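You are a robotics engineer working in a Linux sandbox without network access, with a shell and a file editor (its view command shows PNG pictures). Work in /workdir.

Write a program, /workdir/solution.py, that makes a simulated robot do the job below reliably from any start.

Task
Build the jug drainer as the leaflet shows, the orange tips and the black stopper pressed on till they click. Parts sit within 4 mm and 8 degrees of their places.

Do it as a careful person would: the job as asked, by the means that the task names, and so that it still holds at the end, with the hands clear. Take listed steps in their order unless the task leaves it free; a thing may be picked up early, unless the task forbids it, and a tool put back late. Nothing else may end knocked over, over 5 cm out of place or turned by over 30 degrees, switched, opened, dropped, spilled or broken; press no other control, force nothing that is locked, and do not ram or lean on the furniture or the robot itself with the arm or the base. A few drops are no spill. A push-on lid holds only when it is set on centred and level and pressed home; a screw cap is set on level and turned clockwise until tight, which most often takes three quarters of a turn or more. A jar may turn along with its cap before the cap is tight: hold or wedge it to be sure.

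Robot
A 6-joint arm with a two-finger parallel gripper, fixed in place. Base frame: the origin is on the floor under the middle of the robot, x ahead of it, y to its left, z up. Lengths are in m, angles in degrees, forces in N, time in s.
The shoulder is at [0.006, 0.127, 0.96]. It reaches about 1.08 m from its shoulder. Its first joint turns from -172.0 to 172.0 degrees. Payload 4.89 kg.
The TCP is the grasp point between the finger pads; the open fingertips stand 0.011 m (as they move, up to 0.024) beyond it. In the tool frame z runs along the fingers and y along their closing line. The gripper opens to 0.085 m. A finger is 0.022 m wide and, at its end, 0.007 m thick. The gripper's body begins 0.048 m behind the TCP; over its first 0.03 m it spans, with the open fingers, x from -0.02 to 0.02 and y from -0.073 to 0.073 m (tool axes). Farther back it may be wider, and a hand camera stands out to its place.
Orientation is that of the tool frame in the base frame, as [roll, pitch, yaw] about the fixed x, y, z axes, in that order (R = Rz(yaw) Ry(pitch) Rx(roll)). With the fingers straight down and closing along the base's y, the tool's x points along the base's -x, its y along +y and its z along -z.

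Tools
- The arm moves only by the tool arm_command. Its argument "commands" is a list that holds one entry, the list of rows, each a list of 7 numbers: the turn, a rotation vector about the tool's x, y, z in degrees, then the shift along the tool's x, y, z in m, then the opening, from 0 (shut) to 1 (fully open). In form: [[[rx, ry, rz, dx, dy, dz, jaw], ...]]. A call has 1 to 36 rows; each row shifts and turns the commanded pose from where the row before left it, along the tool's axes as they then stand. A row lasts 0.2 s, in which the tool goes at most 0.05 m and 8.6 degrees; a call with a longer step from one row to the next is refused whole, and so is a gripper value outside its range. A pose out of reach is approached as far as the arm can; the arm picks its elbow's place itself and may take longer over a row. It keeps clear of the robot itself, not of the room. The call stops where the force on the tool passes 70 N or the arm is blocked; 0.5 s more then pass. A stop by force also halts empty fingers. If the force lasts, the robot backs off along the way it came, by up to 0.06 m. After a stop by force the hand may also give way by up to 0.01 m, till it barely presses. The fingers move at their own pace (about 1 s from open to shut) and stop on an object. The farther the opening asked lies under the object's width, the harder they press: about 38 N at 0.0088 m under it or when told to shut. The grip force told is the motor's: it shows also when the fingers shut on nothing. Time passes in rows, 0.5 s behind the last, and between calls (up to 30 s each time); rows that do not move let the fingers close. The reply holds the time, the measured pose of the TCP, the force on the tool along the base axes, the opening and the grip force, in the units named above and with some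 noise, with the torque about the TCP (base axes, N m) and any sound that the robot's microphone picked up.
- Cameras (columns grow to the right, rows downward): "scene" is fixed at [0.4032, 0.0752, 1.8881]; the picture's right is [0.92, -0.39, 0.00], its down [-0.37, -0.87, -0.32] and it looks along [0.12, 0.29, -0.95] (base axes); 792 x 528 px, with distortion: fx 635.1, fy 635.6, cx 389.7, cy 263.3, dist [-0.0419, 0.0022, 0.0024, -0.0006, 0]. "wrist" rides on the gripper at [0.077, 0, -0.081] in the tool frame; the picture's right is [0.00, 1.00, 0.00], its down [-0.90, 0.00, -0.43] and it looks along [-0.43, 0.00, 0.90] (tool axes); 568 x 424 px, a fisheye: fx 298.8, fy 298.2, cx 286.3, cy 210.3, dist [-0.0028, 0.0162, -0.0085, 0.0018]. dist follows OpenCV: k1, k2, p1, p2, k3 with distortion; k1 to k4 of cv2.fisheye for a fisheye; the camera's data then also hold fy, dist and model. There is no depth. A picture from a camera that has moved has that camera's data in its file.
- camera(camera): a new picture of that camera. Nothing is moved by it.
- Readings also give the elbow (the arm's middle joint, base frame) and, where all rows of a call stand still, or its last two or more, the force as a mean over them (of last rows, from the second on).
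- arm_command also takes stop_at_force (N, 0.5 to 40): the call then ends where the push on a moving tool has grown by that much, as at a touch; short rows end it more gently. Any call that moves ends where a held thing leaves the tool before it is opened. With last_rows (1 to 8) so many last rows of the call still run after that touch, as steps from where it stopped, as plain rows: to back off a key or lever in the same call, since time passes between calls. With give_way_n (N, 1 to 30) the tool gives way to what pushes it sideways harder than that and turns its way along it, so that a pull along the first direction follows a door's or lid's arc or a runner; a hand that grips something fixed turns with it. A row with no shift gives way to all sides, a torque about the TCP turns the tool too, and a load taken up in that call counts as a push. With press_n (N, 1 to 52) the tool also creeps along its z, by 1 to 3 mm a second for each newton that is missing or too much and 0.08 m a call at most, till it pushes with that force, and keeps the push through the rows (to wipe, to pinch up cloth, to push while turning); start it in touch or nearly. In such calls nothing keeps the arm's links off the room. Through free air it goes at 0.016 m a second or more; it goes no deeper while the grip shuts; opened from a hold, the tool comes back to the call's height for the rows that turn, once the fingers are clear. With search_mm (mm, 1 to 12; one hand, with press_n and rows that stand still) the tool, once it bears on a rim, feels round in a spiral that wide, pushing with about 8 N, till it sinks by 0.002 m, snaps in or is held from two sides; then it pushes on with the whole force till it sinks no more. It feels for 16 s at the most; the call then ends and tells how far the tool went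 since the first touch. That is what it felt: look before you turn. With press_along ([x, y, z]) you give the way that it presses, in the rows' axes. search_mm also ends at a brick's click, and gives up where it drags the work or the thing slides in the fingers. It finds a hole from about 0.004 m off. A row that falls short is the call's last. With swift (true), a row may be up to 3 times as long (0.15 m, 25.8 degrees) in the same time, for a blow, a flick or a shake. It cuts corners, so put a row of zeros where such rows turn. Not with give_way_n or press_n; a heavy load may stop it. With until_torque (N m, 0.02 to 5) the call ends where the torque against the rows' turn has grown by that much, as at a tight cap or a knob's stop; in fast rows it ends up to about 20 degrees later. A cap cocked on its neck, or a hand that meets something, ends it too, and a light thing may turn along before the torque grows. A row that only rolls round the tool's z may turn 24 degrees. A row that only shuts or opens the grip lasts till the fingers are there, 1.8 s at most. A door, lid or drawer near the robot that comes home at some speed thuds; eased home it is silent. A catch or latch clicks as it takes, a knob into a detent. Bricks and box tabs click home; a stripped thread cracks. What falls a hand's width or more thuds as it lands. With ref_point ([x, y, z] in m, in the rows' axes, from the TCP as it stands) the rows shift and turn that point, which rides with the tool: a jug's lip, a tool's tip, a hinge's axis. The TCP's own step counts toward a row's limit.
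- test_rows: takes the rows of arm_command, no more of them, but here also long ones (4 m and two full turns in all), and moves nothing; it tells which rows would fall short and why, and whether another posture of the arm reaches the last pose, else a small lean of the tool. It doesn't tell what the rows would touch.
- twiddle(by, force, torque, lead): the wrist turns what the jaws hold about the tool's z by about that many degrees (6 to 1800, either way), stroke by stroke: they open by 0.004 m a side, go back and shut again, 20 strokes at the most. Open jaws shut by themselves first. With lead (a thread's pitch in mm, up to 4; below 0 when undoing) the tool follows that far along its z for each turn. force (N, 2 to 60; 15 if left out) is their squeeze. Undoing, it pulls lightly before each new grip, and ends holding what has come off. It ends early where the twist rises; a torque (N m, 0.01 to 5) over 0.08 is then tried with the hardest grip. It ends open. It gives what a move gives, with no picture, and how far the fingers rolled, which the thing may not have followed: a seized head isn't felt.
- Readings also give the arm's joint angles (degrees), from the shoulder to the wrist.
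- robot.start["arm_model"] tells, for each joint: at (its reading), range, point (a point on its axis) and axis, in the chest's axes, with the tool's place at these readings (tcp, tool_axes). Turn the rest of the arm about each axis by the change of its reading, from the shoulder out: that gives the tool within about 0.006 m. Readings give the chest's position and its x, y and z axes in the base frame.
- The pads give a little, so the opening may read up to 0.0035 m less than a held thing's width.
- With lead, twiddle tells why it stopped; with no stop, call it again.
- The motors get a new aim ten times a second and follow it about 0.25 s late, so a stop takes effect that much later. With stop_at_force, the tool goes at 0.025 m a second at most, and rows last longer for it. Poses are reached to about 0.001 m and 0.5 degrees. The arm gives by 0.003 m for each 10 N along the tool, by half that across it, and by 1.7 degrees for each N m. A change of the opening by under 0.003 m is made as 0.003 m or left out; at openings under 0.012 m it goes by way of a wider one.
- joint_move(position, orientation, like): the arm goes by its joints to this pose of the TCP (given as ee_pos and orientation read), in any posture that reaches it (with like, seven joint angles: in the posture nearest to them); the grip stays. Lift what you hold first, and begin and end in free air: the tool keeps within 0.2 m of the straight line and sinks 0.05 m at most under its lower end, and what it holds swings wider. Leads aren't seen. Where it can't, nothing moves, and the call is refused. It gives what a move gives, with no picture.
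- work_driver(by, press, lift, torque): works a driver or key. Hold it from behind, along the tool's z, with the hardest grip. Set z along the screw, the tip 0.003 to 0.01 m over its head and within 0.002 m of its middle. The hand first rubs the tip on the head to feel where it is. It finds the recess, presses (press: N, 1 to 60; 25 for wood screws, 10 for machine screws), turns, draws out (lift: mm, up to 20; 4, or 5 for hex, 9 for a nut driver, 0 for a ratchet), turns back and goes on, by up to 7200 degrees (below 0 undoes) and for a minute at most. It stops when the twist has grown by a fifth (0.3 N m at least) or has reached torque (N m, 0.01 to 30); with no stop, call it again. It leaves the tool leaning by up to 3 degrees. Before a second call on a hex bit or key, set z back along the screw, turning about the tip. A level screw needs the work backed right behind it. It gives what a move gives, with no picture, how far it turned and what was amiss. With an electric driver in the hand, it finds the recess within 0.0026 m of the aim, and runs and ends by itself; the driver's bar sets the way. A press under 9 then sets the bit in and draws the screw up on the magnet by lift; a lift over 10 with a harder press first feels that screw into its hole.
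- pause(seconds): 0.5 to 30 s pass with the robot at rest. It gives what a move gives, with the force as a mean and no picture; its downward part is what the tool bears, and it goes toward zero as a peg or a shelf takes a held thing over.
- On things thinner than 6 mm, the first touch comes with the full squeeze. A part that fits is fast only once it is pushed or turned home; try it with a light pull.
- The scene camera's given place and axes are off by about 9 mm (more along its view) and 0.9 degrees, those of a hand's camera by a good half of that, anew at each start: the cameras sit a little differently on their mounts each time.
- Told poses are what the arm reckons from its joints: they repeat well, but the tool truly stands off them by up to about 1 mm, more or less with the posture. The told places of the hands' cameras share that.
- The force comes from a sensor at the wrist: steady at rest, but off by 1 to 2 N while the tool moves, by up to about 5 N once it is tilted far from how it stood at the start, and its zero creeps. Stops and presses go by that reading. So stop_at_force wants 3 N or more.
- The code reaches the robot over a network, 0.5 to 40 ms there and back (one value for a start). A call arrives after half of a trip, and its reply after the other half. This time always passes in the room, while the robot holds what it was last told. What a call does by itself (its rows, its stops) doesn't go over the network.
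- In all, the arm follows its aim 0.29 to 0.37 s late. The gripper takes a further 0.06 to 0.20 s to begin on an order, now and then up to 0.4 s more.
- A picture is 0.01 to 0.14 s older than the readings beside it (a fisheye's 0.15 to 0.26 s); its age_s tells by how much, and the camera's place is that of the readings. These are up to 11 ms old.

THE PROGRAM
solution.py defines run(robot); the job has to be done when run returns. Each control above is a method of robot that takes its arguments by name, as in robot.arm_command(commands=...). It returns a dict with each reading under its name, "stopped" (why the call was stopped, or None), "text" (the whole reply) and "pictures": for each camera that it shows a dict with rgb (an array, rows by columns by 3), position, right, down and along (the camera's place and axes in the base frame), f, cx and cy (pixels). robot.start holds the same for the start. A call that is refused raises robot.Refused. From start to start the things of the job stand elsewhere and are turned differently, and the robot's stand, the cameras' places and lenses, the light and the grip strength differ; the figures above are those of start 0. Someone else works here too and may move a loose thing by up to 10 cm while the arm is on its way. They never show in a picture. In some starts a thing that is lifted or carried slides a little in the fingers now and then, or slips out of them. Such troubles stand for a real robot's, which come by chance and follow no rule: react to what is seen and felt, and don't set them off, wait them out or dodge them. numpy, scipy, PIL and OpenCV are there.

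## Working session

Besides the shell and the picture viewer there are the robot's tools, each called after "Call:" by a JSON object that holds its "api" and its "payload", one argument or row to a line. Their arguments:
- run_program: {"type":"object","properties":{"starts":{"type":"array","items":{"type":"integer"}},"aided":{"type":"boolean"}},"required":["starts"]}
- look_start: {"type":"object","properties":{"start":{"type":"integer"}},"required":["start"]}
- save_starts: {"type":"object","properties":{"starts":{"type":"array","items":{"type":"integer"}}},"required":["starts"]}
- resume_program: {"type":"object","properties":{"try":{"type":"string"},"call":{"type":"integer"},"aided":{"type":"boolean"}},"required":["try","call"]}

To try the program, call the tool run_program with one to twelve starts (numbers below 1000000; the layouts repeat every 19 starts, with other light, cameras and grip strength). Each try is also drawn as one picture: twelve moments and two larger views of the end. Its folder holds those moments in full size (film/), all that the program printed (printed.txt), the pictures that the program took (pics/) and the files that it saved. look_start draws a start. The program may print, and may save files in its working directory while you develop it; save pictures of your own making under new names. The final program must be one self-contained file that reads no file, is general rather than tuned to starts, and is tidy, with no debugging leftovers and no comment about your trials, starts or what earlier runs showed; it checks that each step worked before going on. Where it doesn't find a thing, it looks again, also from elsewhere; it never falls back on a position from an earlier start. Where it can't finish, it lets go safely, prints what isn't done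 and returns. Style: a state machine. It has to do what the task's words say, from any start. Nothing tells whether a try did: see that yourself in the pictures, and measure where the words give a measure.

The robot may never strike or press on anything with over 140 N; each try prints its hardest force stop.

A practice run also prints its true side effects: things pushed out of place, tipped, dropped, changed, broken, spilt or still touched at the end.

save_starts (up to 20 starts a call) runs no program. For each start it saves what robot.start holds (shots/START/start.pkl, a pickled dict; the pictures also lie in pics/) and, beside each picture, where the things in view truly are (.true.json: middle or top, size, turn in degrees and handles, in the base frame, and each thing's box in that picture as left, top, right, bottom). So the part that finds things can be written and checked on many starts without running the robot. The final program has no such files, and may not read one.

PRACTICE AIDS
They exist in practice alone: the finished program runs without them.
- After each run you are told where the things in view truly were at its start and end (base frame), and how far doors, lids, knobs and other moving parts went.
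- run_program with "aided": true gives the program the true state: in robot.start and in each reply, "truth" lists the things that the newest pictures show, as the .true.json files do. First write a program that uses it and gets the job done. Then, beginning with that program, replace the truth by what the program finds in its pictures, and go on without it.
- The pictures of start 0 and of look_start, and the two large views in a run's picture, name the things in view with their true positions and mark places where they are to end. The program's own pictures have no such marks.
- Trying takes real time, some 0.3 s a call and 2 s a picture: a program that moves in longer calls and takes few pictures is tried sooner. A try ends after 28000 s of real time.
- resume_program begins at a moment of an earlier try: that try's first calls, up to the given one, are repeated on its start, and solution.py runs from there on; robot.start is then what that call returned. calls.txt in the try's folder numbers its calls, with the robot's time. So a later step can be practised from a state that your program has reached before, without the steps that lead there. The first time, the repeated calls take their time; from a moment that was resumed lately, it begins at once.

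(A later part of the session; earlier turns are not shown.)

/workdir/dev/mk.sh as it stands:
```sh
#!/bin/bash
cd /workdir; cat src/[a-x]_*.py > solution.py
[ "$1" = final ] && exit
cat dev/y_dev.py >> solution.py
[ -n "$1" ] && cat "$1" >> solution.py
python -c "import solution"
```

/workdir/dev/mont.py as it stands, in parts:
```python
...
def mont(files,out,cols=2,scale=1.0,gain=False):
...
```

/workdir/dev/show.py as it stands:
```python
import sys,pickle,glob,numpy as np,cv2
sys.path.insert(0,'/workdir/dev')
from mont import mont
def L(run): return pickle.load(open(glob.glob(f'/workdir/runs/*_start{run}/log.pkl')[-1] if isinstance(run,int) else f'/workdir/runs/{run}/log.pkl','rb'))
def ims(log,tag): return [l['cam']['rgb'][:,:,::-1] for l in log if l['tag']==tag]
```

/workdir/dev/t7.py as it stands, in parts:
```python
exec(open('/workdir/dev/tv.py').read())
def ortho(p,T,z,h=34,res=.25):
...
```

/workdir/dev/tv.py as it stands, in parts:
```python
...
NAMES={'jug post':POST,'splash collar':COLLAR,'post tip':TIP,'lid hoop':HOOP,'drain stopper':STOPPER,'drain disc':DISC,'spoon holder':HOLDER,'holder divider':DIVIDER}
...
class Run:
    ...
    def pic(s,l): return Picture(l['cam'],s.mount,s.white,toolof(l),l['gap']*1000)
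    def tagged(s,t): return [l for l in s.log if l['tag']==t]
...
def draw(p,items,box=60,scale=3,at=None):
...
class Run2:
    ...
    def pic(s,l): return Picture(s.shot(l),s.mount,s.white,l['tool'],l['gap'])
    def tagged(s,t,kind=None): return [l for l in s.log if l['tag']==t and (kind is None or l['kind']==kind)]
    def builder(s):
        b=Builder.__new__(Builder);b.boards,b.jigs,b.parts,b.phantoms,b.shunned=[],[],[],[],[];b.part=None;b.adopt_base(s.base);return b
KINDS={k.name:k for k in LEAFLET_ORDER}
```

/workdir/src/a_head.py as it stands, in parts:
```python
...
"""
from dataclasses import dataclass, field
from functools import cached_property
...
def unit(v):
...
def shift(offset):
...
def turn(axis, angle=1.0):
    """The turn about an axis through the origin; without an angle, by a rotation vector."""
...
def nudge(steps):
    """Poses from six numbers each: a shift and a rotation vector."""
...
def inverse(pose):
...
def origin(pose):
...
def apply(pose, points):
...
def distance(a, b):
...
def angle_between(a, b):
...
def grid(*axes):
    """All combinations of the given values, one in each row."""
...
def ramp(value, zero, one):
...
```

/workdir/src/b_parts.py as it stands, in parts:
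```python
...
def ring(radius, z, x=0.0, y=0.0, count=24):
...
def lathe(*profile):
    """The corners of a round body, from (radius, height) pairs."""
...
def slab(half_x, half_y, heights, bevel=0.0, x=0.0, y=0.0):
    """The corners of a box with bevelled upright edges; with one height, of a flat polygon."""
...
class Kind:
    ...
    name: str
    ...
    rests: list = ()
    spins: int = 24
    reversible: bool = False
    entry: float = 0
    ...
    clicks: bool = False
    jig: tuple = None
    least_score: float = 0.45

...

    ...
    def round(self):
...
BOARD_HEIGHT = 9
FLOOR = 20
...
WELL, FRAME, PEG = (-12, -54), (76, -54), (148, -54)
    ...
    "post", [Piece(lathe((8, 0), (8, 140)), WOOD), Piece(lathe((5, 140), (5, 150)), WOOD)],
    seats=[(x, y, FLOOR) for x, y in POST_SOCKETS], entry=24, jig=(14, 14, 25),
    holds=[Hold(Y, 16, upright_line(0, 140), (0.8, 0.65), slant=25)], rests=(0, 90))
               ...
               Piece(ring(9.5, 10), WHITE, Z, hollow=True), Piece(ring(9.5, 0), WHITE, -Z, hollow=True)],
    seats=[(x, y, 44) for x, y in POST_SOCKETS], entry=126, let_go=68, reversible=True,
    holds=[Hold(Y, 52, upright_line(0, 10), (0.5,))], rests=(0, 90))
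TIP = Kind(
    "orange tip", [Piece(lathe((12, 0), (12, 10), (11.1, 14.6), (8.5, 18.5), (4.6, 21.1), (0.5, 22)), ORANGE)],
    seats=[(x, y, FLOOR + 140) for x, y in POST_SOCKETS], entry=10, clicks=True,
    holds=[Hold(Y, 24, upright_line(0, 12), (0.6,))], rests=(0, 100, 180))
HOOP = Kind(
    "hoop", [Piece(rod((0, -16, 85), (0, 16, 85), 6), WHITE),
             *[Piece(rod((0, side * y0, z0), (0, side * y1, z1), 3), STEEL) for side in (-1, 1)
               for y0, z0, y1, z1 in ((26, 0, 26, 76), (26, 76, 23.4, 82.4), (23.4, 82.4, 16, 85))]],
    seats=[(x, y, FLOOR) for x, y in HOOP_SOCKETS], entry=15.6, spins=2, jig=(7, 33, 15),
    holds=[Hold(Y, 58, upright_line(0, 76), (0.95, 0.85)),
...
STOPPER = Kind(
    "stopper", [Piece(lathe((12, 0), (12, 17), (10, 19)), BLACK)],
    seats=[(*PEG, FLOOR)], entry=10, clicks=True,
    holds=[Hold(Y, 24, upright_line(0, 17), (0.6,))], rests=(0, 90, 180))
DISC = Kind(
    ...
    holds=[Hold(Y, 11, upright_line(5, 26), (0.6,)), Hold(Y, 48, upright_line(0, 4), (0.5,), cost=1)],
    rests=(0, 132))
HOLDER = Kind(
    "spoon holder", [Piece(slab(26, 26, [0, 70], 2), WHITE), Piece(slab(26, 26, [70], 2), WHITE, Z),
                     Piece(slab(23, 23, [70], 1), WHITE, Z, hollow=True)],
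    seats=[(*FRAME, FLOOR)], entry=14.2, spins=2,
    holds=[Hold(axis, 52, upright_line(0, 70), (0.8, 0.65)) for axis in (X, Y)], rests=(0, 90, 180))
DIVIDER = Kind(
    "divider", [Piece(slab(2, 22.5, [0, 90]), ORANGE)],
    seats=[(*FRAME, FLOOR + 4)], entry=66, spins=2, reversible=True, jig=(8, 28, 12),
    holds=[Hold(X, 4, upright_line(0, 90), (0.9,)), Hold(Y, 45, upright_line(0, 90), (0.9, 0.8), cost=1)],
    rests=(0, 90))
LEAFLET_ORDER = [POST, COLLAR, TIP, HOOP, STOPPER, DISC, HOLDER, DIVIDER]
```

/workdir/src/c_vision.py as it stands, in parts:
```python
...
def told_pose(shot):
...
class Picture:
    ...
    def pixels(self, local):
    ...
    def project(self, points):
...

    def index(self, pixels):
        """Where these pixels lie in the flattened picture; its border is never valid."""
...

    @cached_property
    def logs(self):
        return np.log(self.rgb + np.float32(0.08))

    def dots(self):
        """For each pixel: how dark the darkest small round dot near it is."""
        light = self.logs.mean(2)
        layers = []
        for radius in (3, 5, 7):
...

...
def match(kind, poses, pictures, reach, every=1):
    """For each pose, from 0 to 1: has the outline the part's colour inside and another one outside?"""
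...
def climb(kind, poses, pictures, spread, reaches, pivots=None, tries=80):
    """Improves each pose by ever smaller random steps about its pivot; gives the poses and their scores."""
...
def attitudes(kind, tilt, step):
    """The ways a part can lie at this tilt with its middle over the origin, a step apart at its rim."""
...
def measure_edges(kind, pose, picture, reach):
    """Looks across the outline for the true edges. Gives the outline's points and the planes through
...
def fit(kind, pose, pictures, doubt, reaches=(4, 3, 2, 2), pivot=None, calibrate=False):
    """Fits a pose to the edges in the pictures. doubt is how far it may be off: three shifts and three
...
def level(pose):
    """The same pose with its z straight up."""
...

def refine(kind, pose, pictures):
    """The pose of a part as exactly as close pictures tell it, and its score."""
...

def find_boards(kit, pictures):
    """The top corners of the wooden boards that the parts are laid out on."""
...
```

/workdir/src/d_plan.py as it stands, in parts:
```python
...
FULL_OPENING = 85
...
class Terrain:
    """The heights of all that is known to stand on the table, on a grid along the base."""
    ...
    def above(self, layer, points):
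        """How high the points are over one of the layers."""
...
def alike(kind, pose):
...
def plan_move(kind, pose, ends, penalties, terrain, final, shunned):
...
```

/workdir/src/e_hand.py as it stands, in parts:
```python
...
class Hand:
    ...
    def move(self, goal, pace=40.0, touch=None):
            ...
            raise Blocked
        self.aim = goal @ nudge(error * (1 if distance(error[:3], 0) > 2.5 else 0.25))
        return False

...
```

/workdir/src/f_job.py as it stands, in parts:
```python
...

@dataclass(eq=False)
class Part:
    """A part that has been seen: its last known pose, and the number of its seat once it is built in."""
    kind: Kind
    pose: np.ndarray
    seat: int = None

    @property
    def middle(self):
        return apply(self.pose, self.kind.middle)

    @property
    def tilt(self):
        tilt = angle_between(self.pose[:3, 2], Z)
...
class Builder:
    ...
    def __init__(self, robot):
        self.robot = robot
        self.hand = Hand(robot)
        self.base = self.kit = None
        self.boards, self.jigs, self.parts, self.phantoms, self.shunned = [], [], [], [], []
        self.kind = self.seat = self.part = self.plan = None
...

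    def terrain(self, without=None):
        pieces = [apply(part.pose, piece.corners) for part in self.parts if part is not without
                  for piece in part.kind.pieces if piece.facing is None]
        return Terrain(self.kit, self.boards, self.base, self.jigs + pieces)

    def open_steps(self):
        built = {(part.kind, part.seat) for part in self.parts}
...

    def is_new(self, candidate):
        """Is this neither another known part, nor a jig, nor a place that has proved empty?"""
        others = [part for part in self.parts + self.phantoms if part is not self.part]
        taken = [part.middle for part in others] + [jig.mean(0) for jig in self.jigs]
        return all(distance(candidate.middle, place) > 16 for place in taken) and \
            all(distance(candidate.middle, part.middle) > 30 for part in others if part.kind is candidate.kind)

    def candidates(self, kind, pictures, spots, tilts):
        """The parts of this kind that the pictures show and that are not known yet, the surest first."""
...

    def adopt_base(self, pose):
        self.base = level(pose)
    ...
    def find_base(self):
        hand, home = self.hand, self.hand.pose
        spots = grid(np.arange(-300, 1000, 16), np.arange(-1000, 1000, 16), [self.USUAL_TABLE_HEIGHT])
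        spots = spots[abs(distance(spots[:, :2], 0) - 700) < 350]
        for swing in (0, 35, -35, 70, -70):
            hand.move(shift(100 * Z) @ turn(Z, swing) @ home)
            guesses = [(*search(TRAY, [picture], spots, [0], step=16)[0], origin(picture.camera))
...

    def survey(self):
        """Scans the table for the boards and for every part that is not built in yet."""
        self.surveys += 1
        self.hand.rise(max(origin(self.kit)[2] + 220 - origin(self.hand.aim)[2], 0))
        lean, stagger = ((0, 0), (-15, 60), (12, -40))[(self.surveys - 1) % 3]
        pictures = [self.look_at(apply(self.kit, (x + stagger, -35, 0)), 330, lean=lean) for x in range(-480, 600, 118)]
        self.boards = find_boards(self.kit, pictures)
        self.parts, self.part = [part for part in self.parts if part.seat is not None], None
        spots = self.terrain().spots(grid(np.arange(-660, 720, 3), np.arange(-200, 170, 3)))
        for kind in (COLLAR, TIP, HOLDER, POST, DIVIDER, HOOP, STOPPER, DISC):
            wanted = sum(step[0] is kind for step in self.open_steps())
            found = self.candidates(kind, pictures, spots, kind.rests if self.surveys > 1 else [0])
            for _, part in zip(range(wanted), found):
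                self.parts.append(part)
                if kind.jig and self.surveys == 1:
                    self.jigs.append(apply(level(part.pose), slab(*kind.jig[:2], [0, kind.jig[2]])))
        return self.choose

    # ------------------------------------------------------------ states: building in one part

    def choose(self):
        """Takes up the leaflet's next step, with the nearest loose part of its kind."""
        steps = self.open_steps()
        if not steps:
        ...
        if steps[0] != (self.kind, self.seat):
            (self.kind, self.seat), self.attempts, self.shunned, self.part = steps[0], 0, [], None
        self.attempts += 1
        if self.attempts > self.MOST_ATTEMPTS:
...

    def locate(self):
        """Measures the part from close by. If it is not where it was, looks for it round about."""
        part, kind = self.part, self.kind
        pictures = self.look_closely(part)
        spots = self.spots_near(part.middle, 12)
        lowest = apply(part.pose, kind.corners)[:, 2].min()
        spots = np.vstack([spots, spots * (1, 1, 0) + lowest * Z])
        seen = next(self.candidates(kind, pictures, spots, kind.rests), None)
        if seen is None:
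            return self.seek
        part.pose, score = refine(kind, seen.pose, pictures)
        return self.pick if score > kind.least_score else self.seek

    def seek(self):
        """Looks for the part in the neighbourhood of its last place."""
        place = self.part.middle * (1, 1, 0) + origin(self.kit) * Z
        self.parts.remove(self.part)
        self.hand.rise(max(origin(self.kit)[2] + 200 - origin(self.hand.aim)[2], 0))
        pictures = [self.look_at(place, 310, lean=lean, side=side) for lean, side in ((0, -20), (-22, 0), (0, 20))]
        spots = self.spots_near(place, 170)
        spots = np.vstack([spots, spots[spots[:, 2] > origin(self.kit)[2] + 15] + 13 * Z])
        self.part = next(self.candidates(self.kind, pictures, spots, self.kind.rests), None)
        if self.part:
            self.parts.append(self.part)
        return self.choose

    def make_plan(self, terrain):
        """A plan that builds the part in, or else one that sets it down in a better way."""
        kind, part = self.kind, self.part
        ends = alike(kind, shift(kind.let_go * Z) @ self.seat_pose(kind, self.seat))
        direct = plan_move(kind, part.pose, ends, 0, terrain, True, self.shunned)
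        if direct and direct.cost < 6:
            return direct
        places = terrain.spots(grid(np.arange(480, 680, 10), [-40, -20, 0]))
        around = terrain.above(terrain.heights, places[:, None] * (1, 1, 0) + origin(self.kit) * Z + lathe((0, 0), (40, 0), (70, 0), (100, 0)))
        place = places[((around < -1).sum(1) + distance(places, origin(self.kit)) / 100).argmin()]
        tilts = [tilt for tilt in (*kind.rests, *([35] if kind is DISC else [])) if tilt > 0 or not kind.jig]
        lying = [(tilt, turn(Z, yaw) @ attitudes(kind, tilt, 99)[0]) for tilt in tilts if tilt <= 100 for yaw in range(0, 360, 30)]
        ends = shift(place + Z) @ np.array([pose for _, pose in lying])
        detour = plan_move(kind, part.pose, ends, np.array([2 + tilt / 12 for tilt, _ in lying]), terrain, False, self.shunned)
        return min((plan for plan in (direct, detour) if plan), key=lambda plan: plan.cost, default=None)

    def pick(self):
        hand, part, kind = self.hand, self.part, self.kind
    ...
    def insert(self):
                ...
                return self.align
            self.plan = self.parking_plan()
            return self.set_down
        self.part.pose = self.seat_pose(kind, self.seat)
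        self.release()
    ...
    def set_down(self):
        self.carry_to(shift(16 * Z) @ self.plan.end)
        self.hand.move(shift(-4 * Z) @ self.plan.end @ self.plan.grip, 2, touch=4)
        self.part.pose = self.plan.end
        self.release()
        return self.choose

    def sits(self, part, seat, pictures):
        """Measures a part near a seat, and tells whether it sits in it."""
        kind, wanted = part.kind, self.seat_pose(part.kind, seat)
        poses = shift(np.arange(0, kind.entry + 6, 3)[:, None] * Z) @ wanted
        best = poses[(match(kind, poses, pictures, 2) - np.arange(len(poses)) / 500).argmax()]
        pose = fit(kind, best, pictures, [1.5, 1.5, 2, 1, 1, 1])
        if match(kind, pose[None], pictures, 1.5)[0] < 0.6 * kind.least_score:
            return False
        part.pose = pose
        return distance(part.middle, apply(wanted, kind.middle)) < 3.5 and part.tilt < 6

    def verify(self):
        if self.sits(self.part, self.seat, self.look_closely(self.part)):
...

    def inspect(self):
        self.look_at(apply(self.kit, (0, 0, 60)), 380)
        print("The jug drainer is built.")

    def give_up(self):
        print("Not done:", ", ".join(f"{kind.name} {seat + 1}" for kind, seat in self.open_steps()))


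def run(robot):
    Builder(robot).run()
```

View /workdir/view/a.png

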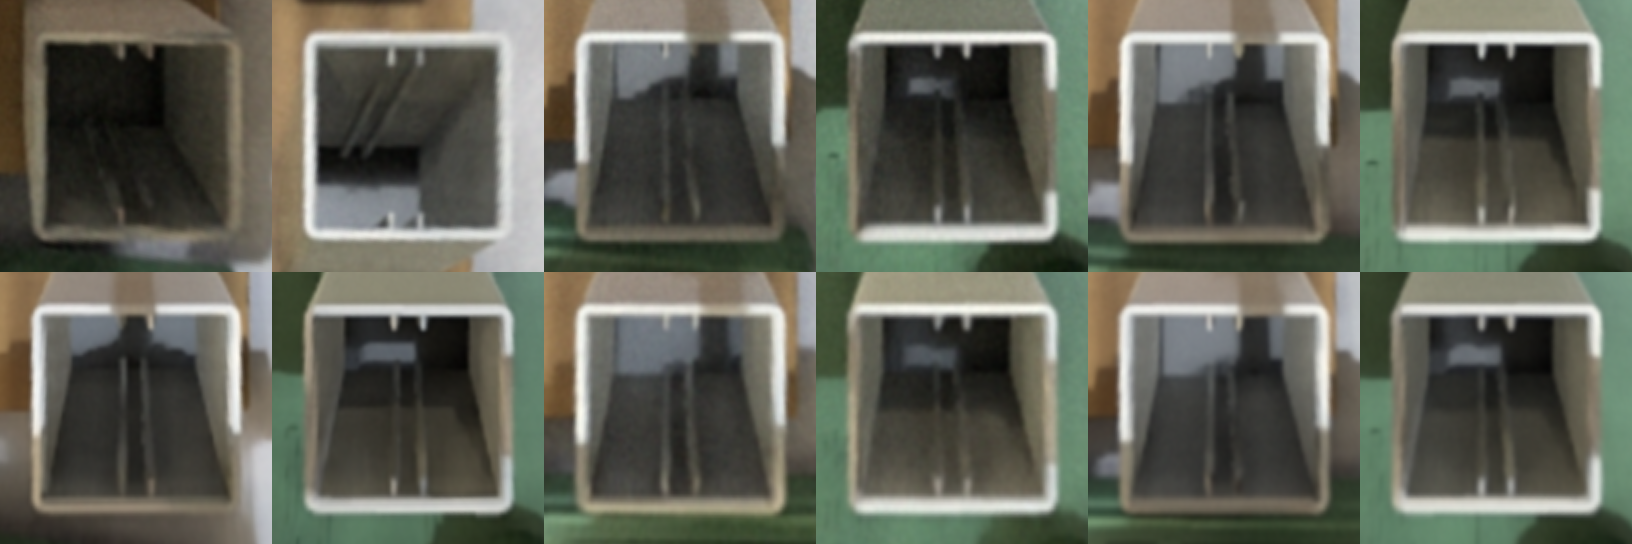

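```bash
cd /workdir; python - <<'E'
s=open('src/b_parts.py').read()
s=s.replace('''@dataclass(eq=False)
class Kind:''','''@dataclass
class Telltale:
    """Spots on one face that tell a pose from its twin of the same outline: the light ones
    outshine the dark ones by more than the margin only in the true pose."""
    twin: np.ndarray
    facing: np.ndarray
    light: np.ndarray
    dark: np.ndarray
    margin: float


@dataclass(eq=False)
class Kind:''')
s=s.replace("    jig: tuple = None\n","    buried: float = 0\n    jig: tuple = None\n    telltale: Telltale = None\n")
s=s.replace('''    @cached_property
    def surface''','''    @cached_property
    def exposed(self):
        """What shows of the part once it is built in."""
        floor = (-np.inf, -np.inf, self.buried)
        return replace(self, pieces=[replace(piece, corners=np.maximum(piece.corners, floor)) for piece in self.pieces])

    @cached_property
    def surface''')
s=s.replace("entry=24, jig=(14, 14, 25),","entry=24, buried=24, jig=(14, 14, 25), least_score=0.52,")
s=s.replace("let_go=68, reversible=True,","let_go=68, reversible=True, least_score=0.55,")
s=s.replace("entry=15.6, spins=2, jig=(7, 33, 15),","entry=15.6, buried=15.6, spins=2, jig=(7, 33, 15), least_score=0.6,")
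s=s.replace('''    seats=[(*PEG, FLOOR)], entry=10, clicks=True,
''','''    seats=[(*PEG, FLOOR)], entry=10, clicks=True, least_score=0.65,
    telltale=Telltale(shift(19 * Z) @ turn(Y, 180), -Z, ring(7.5, 0), ring(2, 0), 0.08),
''')
s=s.replace('''    seats=[(*FRAME, FLOOR)], entry=14.2, spins=2,
''','''    seats=[(*FRAME, FLOOR)], entry=14.2, buried=14.2, spins=2, least_score=0.55,
    telltale=Telltale(turn(Z, 90), Z, grid([-3.6, 3.6], [-21.5, -20.5, 20.5, 21.5], [68.5]),
                      grid([-7, 0, 7], [-21.5, -20.5, 20.5, 21.5], [68.5]), 0.1),
''').replace("slab(23, 23, [70], 1)","slab(23.4, 23.4, [70], 1)")
s=s.replace("entry=66, spins=2, reversible=True, jig=(8, 28, 12),","entry=66, buried=62, spins=2, reversible=True, jig=(8, 28, 12), least_score=0.38,")
open('src/b_parts.py','w').write(s)
s=open('src/a_head.py').read().replace("dataclass, field","dataclass, replace");open('src/a_head.py','w').write(s)

s=open('src/c_vision.py').read()
a=s.index("def refine(");b=s.index("def find_boards")
s=s[:a]+'''def agreement(kind, pose, pictures):
    """The share of the outline that lies on an edge in the pictures, to within about half a pixel."""
    shares = []
    for picture in pictures:
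        points, planes, weight = measure_edges(kind, pose, picture, 2)
        seen = picture.valid.take(picture.index(picture.pixels(points))) > 0
        shares.append((weight / (1 + ((points * planes).sum(1) / 0.7) ** 2))[seen])
    shares = np.concatenate(shares)
    return shares.sum() / max(len(shares), 30)


def telltale_evidence(sign, pose, pictures):
    """Above zero if the telltale shows where this pose puts it, below if it is missing there."""
    evidence = 0
    for picture in pictures:
        squareness = unit(origin(inverse(pose) @ picture.camera)) @ sign.facing
        light, dark = (picture.index(picture.project(apply(pose, spots))) for spots in (sign.light, sign.dark))
        if picture.valid.take(light).all():
            logs = picture.logs.mean(2)
            evidence += ramp(squareness, 0.25, 0.7) * (logs.take(light).mean() - logs.take(dark).mean() - sign.margin)
    return evidence


def refine(kind, guesses, pictures):
    """Fits each guess at a part's pose, also upside down, to close pictures, and gives the best."""
    sway = np.degrees(2 / kind.radius)
    guesses = np.array(guesses if kind.reversible else [*guesses, *(guess @ kind.flip for guess in guesses)])
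    guesses, _ = climb(kind, guesses, pictures, [1.5, 1.5, 2.5, sway, sway, sway], [2, 2, 1.5, 1.5, 1.2, 1], tries=200)
    poses = [fit(kind, guess, pictures, [2, 2, 2, sway, sway, sway]) for guess in guesses]
    pose = max(poses, key=lambda pose: agreement(kind, pose, pictures) + match(kind, pose[None], pictures, 1.2)[0])
    if kind.telltale:
        pose = max(pose, pose @ kind.telltale.twin, key=lambda pose: telltale_evidence(kind.telltale, pose, pictures))
    if kind.reversible and pose[2, 2] < 0:
        pose = pose @ kind.flip
    if not kind.jig and angle_between(pose[:3, 2], Z) < max(4, sway):
        upright = level(pose @ shift(kind.middle)) @ shift(-kind.middle)
        pose = fit(kind, upright, pictures, [2, 2, 2, 0.01, 0.01, sway], (2, 2))
    return pose


'''+s[b:]
open('src/c_vision.py','w').write(s)

s=open('src/e_hand.py').read()
s=s.replace('''        self.aim = goal @ nudge(error * (1 if distance(error[:3], 0) > 2.5 else 0.25))
''','''        settled = distance(origin(goal), origin(way[0])) < 45
        self.aim = goal @ nudge(error * (1 if distance(error[:3], 0) > 2.5 else 0.3 * settled))
''')
open('src/e_hand.py','w').write(s)

s=open('src/f_job.py').read()
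a=s.index("    def terrain(");b=s.index("    def open_steps")
s=s[:a]+'''    def terrain(self, without=None):
        pieces = [apply(part.pose if part.seat is None else self.seat_pose(part.kind, part.seat), piece.corners)
                  for part in self.parts if part is not without for piece in part.kind.pieces if piece.facing is None]
        return Terrain(self.kit, self.boards, self.base, self.jigs + pieces)

'''+s[b:]
a=s.index("    def is_new(");b=s.index("    def candidates")
s=s[:a]+'''    def is_new(self, candidate):
        """Is this neither another known part, nor a jig, nor at a place that has proved empty?"""
        taken = [(part.middle, max(18, 0.6 * part.kind.radius) if part.kind is candidate.kind else 12)
                 for part in self.parts if part is not self.part]
        taken += [(jig.mean(0), 14) for jig in self.jigs] + [(place, 8) for place in self.empty_places]
        return all(distance(candidate.middle, place) > radius for place, radius in taken)

'''+s[b:]
s=s.replace("self.phantoms","self.empty_places")
s=s.replace('''    def adopt_base(''','''    def rise_clear(self):
        self.hand.rise(max(origin(self.kit)[2] + 220 - origin(self.hand.aim)[2], 0))

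    def adopt_base(''')
s=s.replace('''        hand, home = self.hand, self.hand.pose
''','''        hand = self.hand
''').replace("turn(Z, swing) @ home)","turn(Z, swing) @ self.home)").replace('''        self.hand = Hand(robot)
''','''        self.hand = Hand(robot)
        self.home = self.hand.pose
''')
a=s.index("    def survey(");b=s.index("    # ------------------------------------------------------------ states: building")
s=s[:a]+'''    def survey(self):
        """Scans the table for the boards and the loose parts: at first for all, later for the kind at hand."""
        first = self.kind is None
        lean, stagger = ((0, 0), (-15, 60), (12, -40))[self.surveys % 3]
        self.surveys += 1
        self.rise_clear()
        pictures = [self.look_at(apply(self.kit, (x + stagger, -35, 0)), 330, lean=lean) for x in range(-480, 600, 118)]
        self.boards = find_boards(self.kit, pictures)
        self.parts = [part for part in self.parts if part.seat is not None or part.kind is not self.kind]
        self.part = None
        spots = self.terrain().spots(grid(np.arange(-660, 720, 3), np.arange(-210, 160 if first else 250, 3)))
        for kind in LEAFLET_ORDER if first else [self.kind]:
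            wanted = sum(step[0] is kind for step in self.open_steps())
            for _, part in zip(range(wanted), self.candidates(kind, pictures, spots, [0] if first else kind.rests)):
                self.parts.append(part)
                if first and kind.jig:
                    foot = level(part.pose)
                    foot[2, 3] = origin(self.kit)[2] + BOARD_HEIGHT
                    self.jigs.append(apply(foot, slab(*kind.jig[:2], [0, kind.jig[2]])))
        self.empty_places = []
        return self.choose

'''+s[b:]
s=s.replace('''            (self.kind, self.seat), self.attempts, self.shunned, self.part = steps[0], 0, [], None
''','''            self.kind, self.seat = steps[0]
            self.attempts, self.shunned, self.empty_places, self.part = 0, [], [], None
''')
a=s.index("    def locate(");b=s.index("    def pick(")
s=s[:a]+'''    def locate(self):
        """Measures the part from close by, and finds which way up it is."""
        part, kind = self.part, self.kind
        pictures = self.look_closely(part)
        if distance(part.middle[:2], origin(self.seat_pose(kind, self.seat))[:2]) < 12 and self.sits(part, self.seat, pictures):
            return self.press_home if kind.clicks else self.verify
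        spots = self.spots_near(part.middle, 12)
        spots = np.vstack([spots, spots * (1, 1, 0) + apply(part.pose, kind.corners)[:, 2].min() * Z])
        guesses = [next(self.candidates(kind, pictures, spots, [tilt]), None) for tilt in kind.rests]
        pose = refine(kind, [part.pose] + [guess.pose for guess in guesses if guess], pictures)
        if match(kind, pose[None], pictures, 1.5)[0] > kind.least_score and self.is_new(Part(kind, pose)):
            part.pose = pose
            return self.pick
        self.empty_places.append(part.middle)
        return self.seek

    def seek(self):
        """Looks for the part round about its last place."""
        place = self.part.middle * (1, 1, 0) + origin(self.kit) * Z
        self.rise_clear()
        pictures = [self.look_at(place, 310, lean=lean, side=side) for lean, side in ((5, -20), (-18, 0), (5, 20))]
        self.parts.remove(self.part)
        spots = self.spots_near(place, 170)
        spots = np.vstack([spots, spots[spots[:, 2] > origin(self.kit)[2] + 15] + 13 * Z])
        self.part = next(self.candidates(self.kind, pictures, spots, self.kind.rests), None)
        if self.part is None:
            return self.survey
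        self.parts.append(self.part)
        return self.choose

    def free_place(self, terrain):
        """A point on the bare table beside the kit, with room round it."""
        places = apply(self.kit, grid(np.arange(480, 700, 10), [-40, -20, 0], [0]))
        around = places[:, None] + lathe((0, 0), (40, 0), (70, 0), (100, 0))
        crowding = (terrain.above(terrain.heights, around) < -1).sum(1)
        return places[(crowding + distance(places, origin(self.kit)) / 100).argmin()]

    def make_plan(self, terrain):
        """A plan that builds the part in, or else one that sets it down nearer to upright."""
        kind, part = self.kind, self.part
        direct = None
        if kind.jig or part.tilt < 45:
            ends = alike(kind, shift(kind.let_go * Z) @ self.seat_pose(kind, self.seat))
            direct = plan_move(kind, part.pose, ends, 0, terrain, True, self.shunned)
            if direct and direct.cost < 7:
                return direct
        tilts = [tilt for tilt in (*kind.rests, *kind.topples_upright) if tilt <= 100 and (tilt > 0 or not kind.jig)]
        lying = np.array([attitudes(kind, tilt, np.inf)[0] for tilt in tilts])
        ends = shift(self.free_place(terrain) + Z) @ turn(Z, np.arange(0, 360, 30))[:, None] @ lying
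        penalties = np.tile([3 if tilt < 45 else 10 for tilt in tilts], 12) + (0 if kind.jig else 0)
        detour = plan_move(kind, part.pose, ends.reshape(-1, 4, 4), penalties, terrain, False, self.shunned)
        return min((plan for plan in (direct, detour) if plan), key=lambda plan: plan.cost, default=None)

'''+s[b:]
s=s.replace(" + (0 if kind.jig else 0)","")
s=s.replace('''            self.plan = self.parking_plan()
            return self.set_down
''','''            plan.end, plan.final = plan.start, False
            return self.set_down
''')
s=s.replace('''        self.part.pose = self.plan.end
        self.release()
        return self.choose
''','''        self.part.pose = self.plan.end
        self.release()
        if self.insertions == 0:
            return self.choose
        self.rise_clear()
        return self.find_base
''')
s=s.replace("self.carry_to(shift(16 * Z) @ self.plan.end)","self.carry_to(shift(30 * Z) @ self.plan.end)")
a=s.index("    def sits(");b=s.index("    def verify")
s=s[:a]+'''    def sits(self, part, seat, pictures):
        """Measures a part near a seat, and tells whether it sits in it."""
        kind, wanted = part.kind, self.seat_pose(part.kind, seat)
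        poses = shift(np.arange(0, kind.entry + 6, 2)[:, None] * Z) @ wanted
        best = poses[(match(kind.exposed, poses, pictures, 1.5) - np.arange(len(poses)) / 200).argmax()]
        pose = fit(kind.exposed, best, pictures, [1.5, 1.5, 1.5, 1, 1, 1])
        if match(kind.exposed, pose[None], pictures, 1.5)[0] < 0.7 * kind.least_score:
            return False
        part.pose = pose
        return distance(part.middle, apply(wanted, kind.middle)) < 3.5 and part.tilt < 6

'''+s[b:]
a=s.index("    def inspect(");b=s.index("def run(robot)")
s=s[:a]+'''    def inspect(self):
        """Looks the drainer over with the hand clear of it; what is not in its place is taken up again."""
        self.inspections += 1
        pictures = [self.look_at(apply(self.kit, (x, -10, 60)), 290, lean=lean, side=side)
                    for x, lean, side in ((-90, 15, 15), (0, -10, 0), (90, 15, -15))]
        for part in self.parts:
            if not self.sits(part, part.seat, pictures) and self.inspections < 2:
                part.seat = None
        if self.open_steps():
            return self.choose
        print("The jug drainer is built.")

    def give_up(self):
        """Puts back what is in the hand, draws the hand away and tells what is left to do."""
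        try:
            if self.hand.held_width:
                self.plan.end, self.insertions = self.plan.start, 0
                self.set_down()
            if self.kit is not None:
                self.rise_clear()
        except (Slipped, Blocked, self.robot.Refused):
            self.hand.open(FULL_OPENING)
        print("Not done:", ", ".join(f"{kind.name} {seat + 1}" for kind, seat in self.open_steps()))


'''+s[b:]
open('src/f_job.py','w').write(s)
s=open('src/b_parts.py').read()
s=s.replace("    spins: int = 24\n","    topples_upright: tuple = ()\n    spins: int = 24\n").replace("rests=(0, 132))","rests=(0, 132), topples_upright=(15, 30))")
open('src/b_parts.py','w').write(s)
s=open('dev/tv.py').read().replace("b.phantoms","b.empty_places");open('dev/tv.py','w').write(s)
E
cat > dev/t8.py <<'E'
exec(open('/workdir/dev/tv.py').read())
r=Run2('011_start3');ls=r.tagged('close');br=None
for a,b in zip(ls[::2],ls[1::2]):
    k=KINDS[a['kind']];ps=[r.pic(a),r.pic(b)];t=time.time();T=refine(k,[a['pose']],ps)
    tr=np.array([np.array(t['centre'])*1000 for l in r.log for t in l['truth'] if NAMES.get(t['name']) is k]);m=apply(T,k.middle)
    print(k.name,m-tr[distance(tr,m).argmin()],'tilt %.1f'%angle_between(T[:3,2],Z),'match %.2f agree %.2f'%(match(k,T[None],ps,1.5)[0],agreement(k,T,ps)),k.telltale and [round(telltale_evidence(k.telltale,U,ps),2) for U in(T,T@k.telltale.twin)],'%.1fs'%(time.time()-t))
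print(np.array([origin(inverse(l['tool'])@told_pose(l['cam'])) for l in ls[:8]]).T)
E
python dev/t8.py; dev/mk.sh
```

```text
collar [0.12 0.61 0.33] tilt 0.0 match 0.94 agree 0.62 None 0.3s
orange tip [-0.2   0.16  2.24] tilt 0.0 match 0.89 agree 0.78 None 0.2s
spoon holder [-0.38  0.69  0.56] tilt 0.0 match 0.78 agree 0.62 [np.float64(0.88), np.float64(-0.34)] 0.3s
post [ 0.54  0.17 -0.64] tilt 0.1 match 0.66 agree 0.64 None 0.3s
divider [ 1.23  0.01 -4.15] tilt 1.6 match 0.57 agree 0.54 None 0.2s
hoop [0.4  1.14 0.74] tilt 0.1 match 0.76 agree 0.55 None 0.5s
stopper [ 0.16  0.47 -0.67] tilt 0.0 match 0.99 agree 0.83 [np.float64(0.0), np.float64(-0.16)] 0.3s
drain disc [119.77 214.13 -14.75] tilt 39.4 match 0.26 agree 0.27 None 0.3s
[[ 77.03  77.07  76.87  76.9   76.7   77.09  76.94  76.98]
 [ -0.18   0.03   0.28   0.2    0.18  -0.16  -0.06  -0.31]
 [-81.62 -81.83 -81.6  -81.8  -81.94 -81.8  -81.45 -81.65]]
```

```bash
cd /workdir; cat > dev/t8.py <<'E'
exec(open('/workdir/dev/tv.py').read())
r=Run2('011_start3');ls=r.tagged('close');ims=[]
for a,b in zip(ls[::2],ls[1::2]):
    k=KINDS[a['kind']];ps=[r.pic(a),r.pic(b)]
    if k not in(TIP,DIVIDER,STOPPER,HOOP): continue
    T=refine(k,[a['pose']],ps)
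    ims+=[draw(p,[(k,T)],*((30,6) if k in (TIP,STOPPER) else (60,3))) for p in ps]
mont(ims,'view/a.png',4)
E
python dev/t8.py
```

```text
(no output)
```

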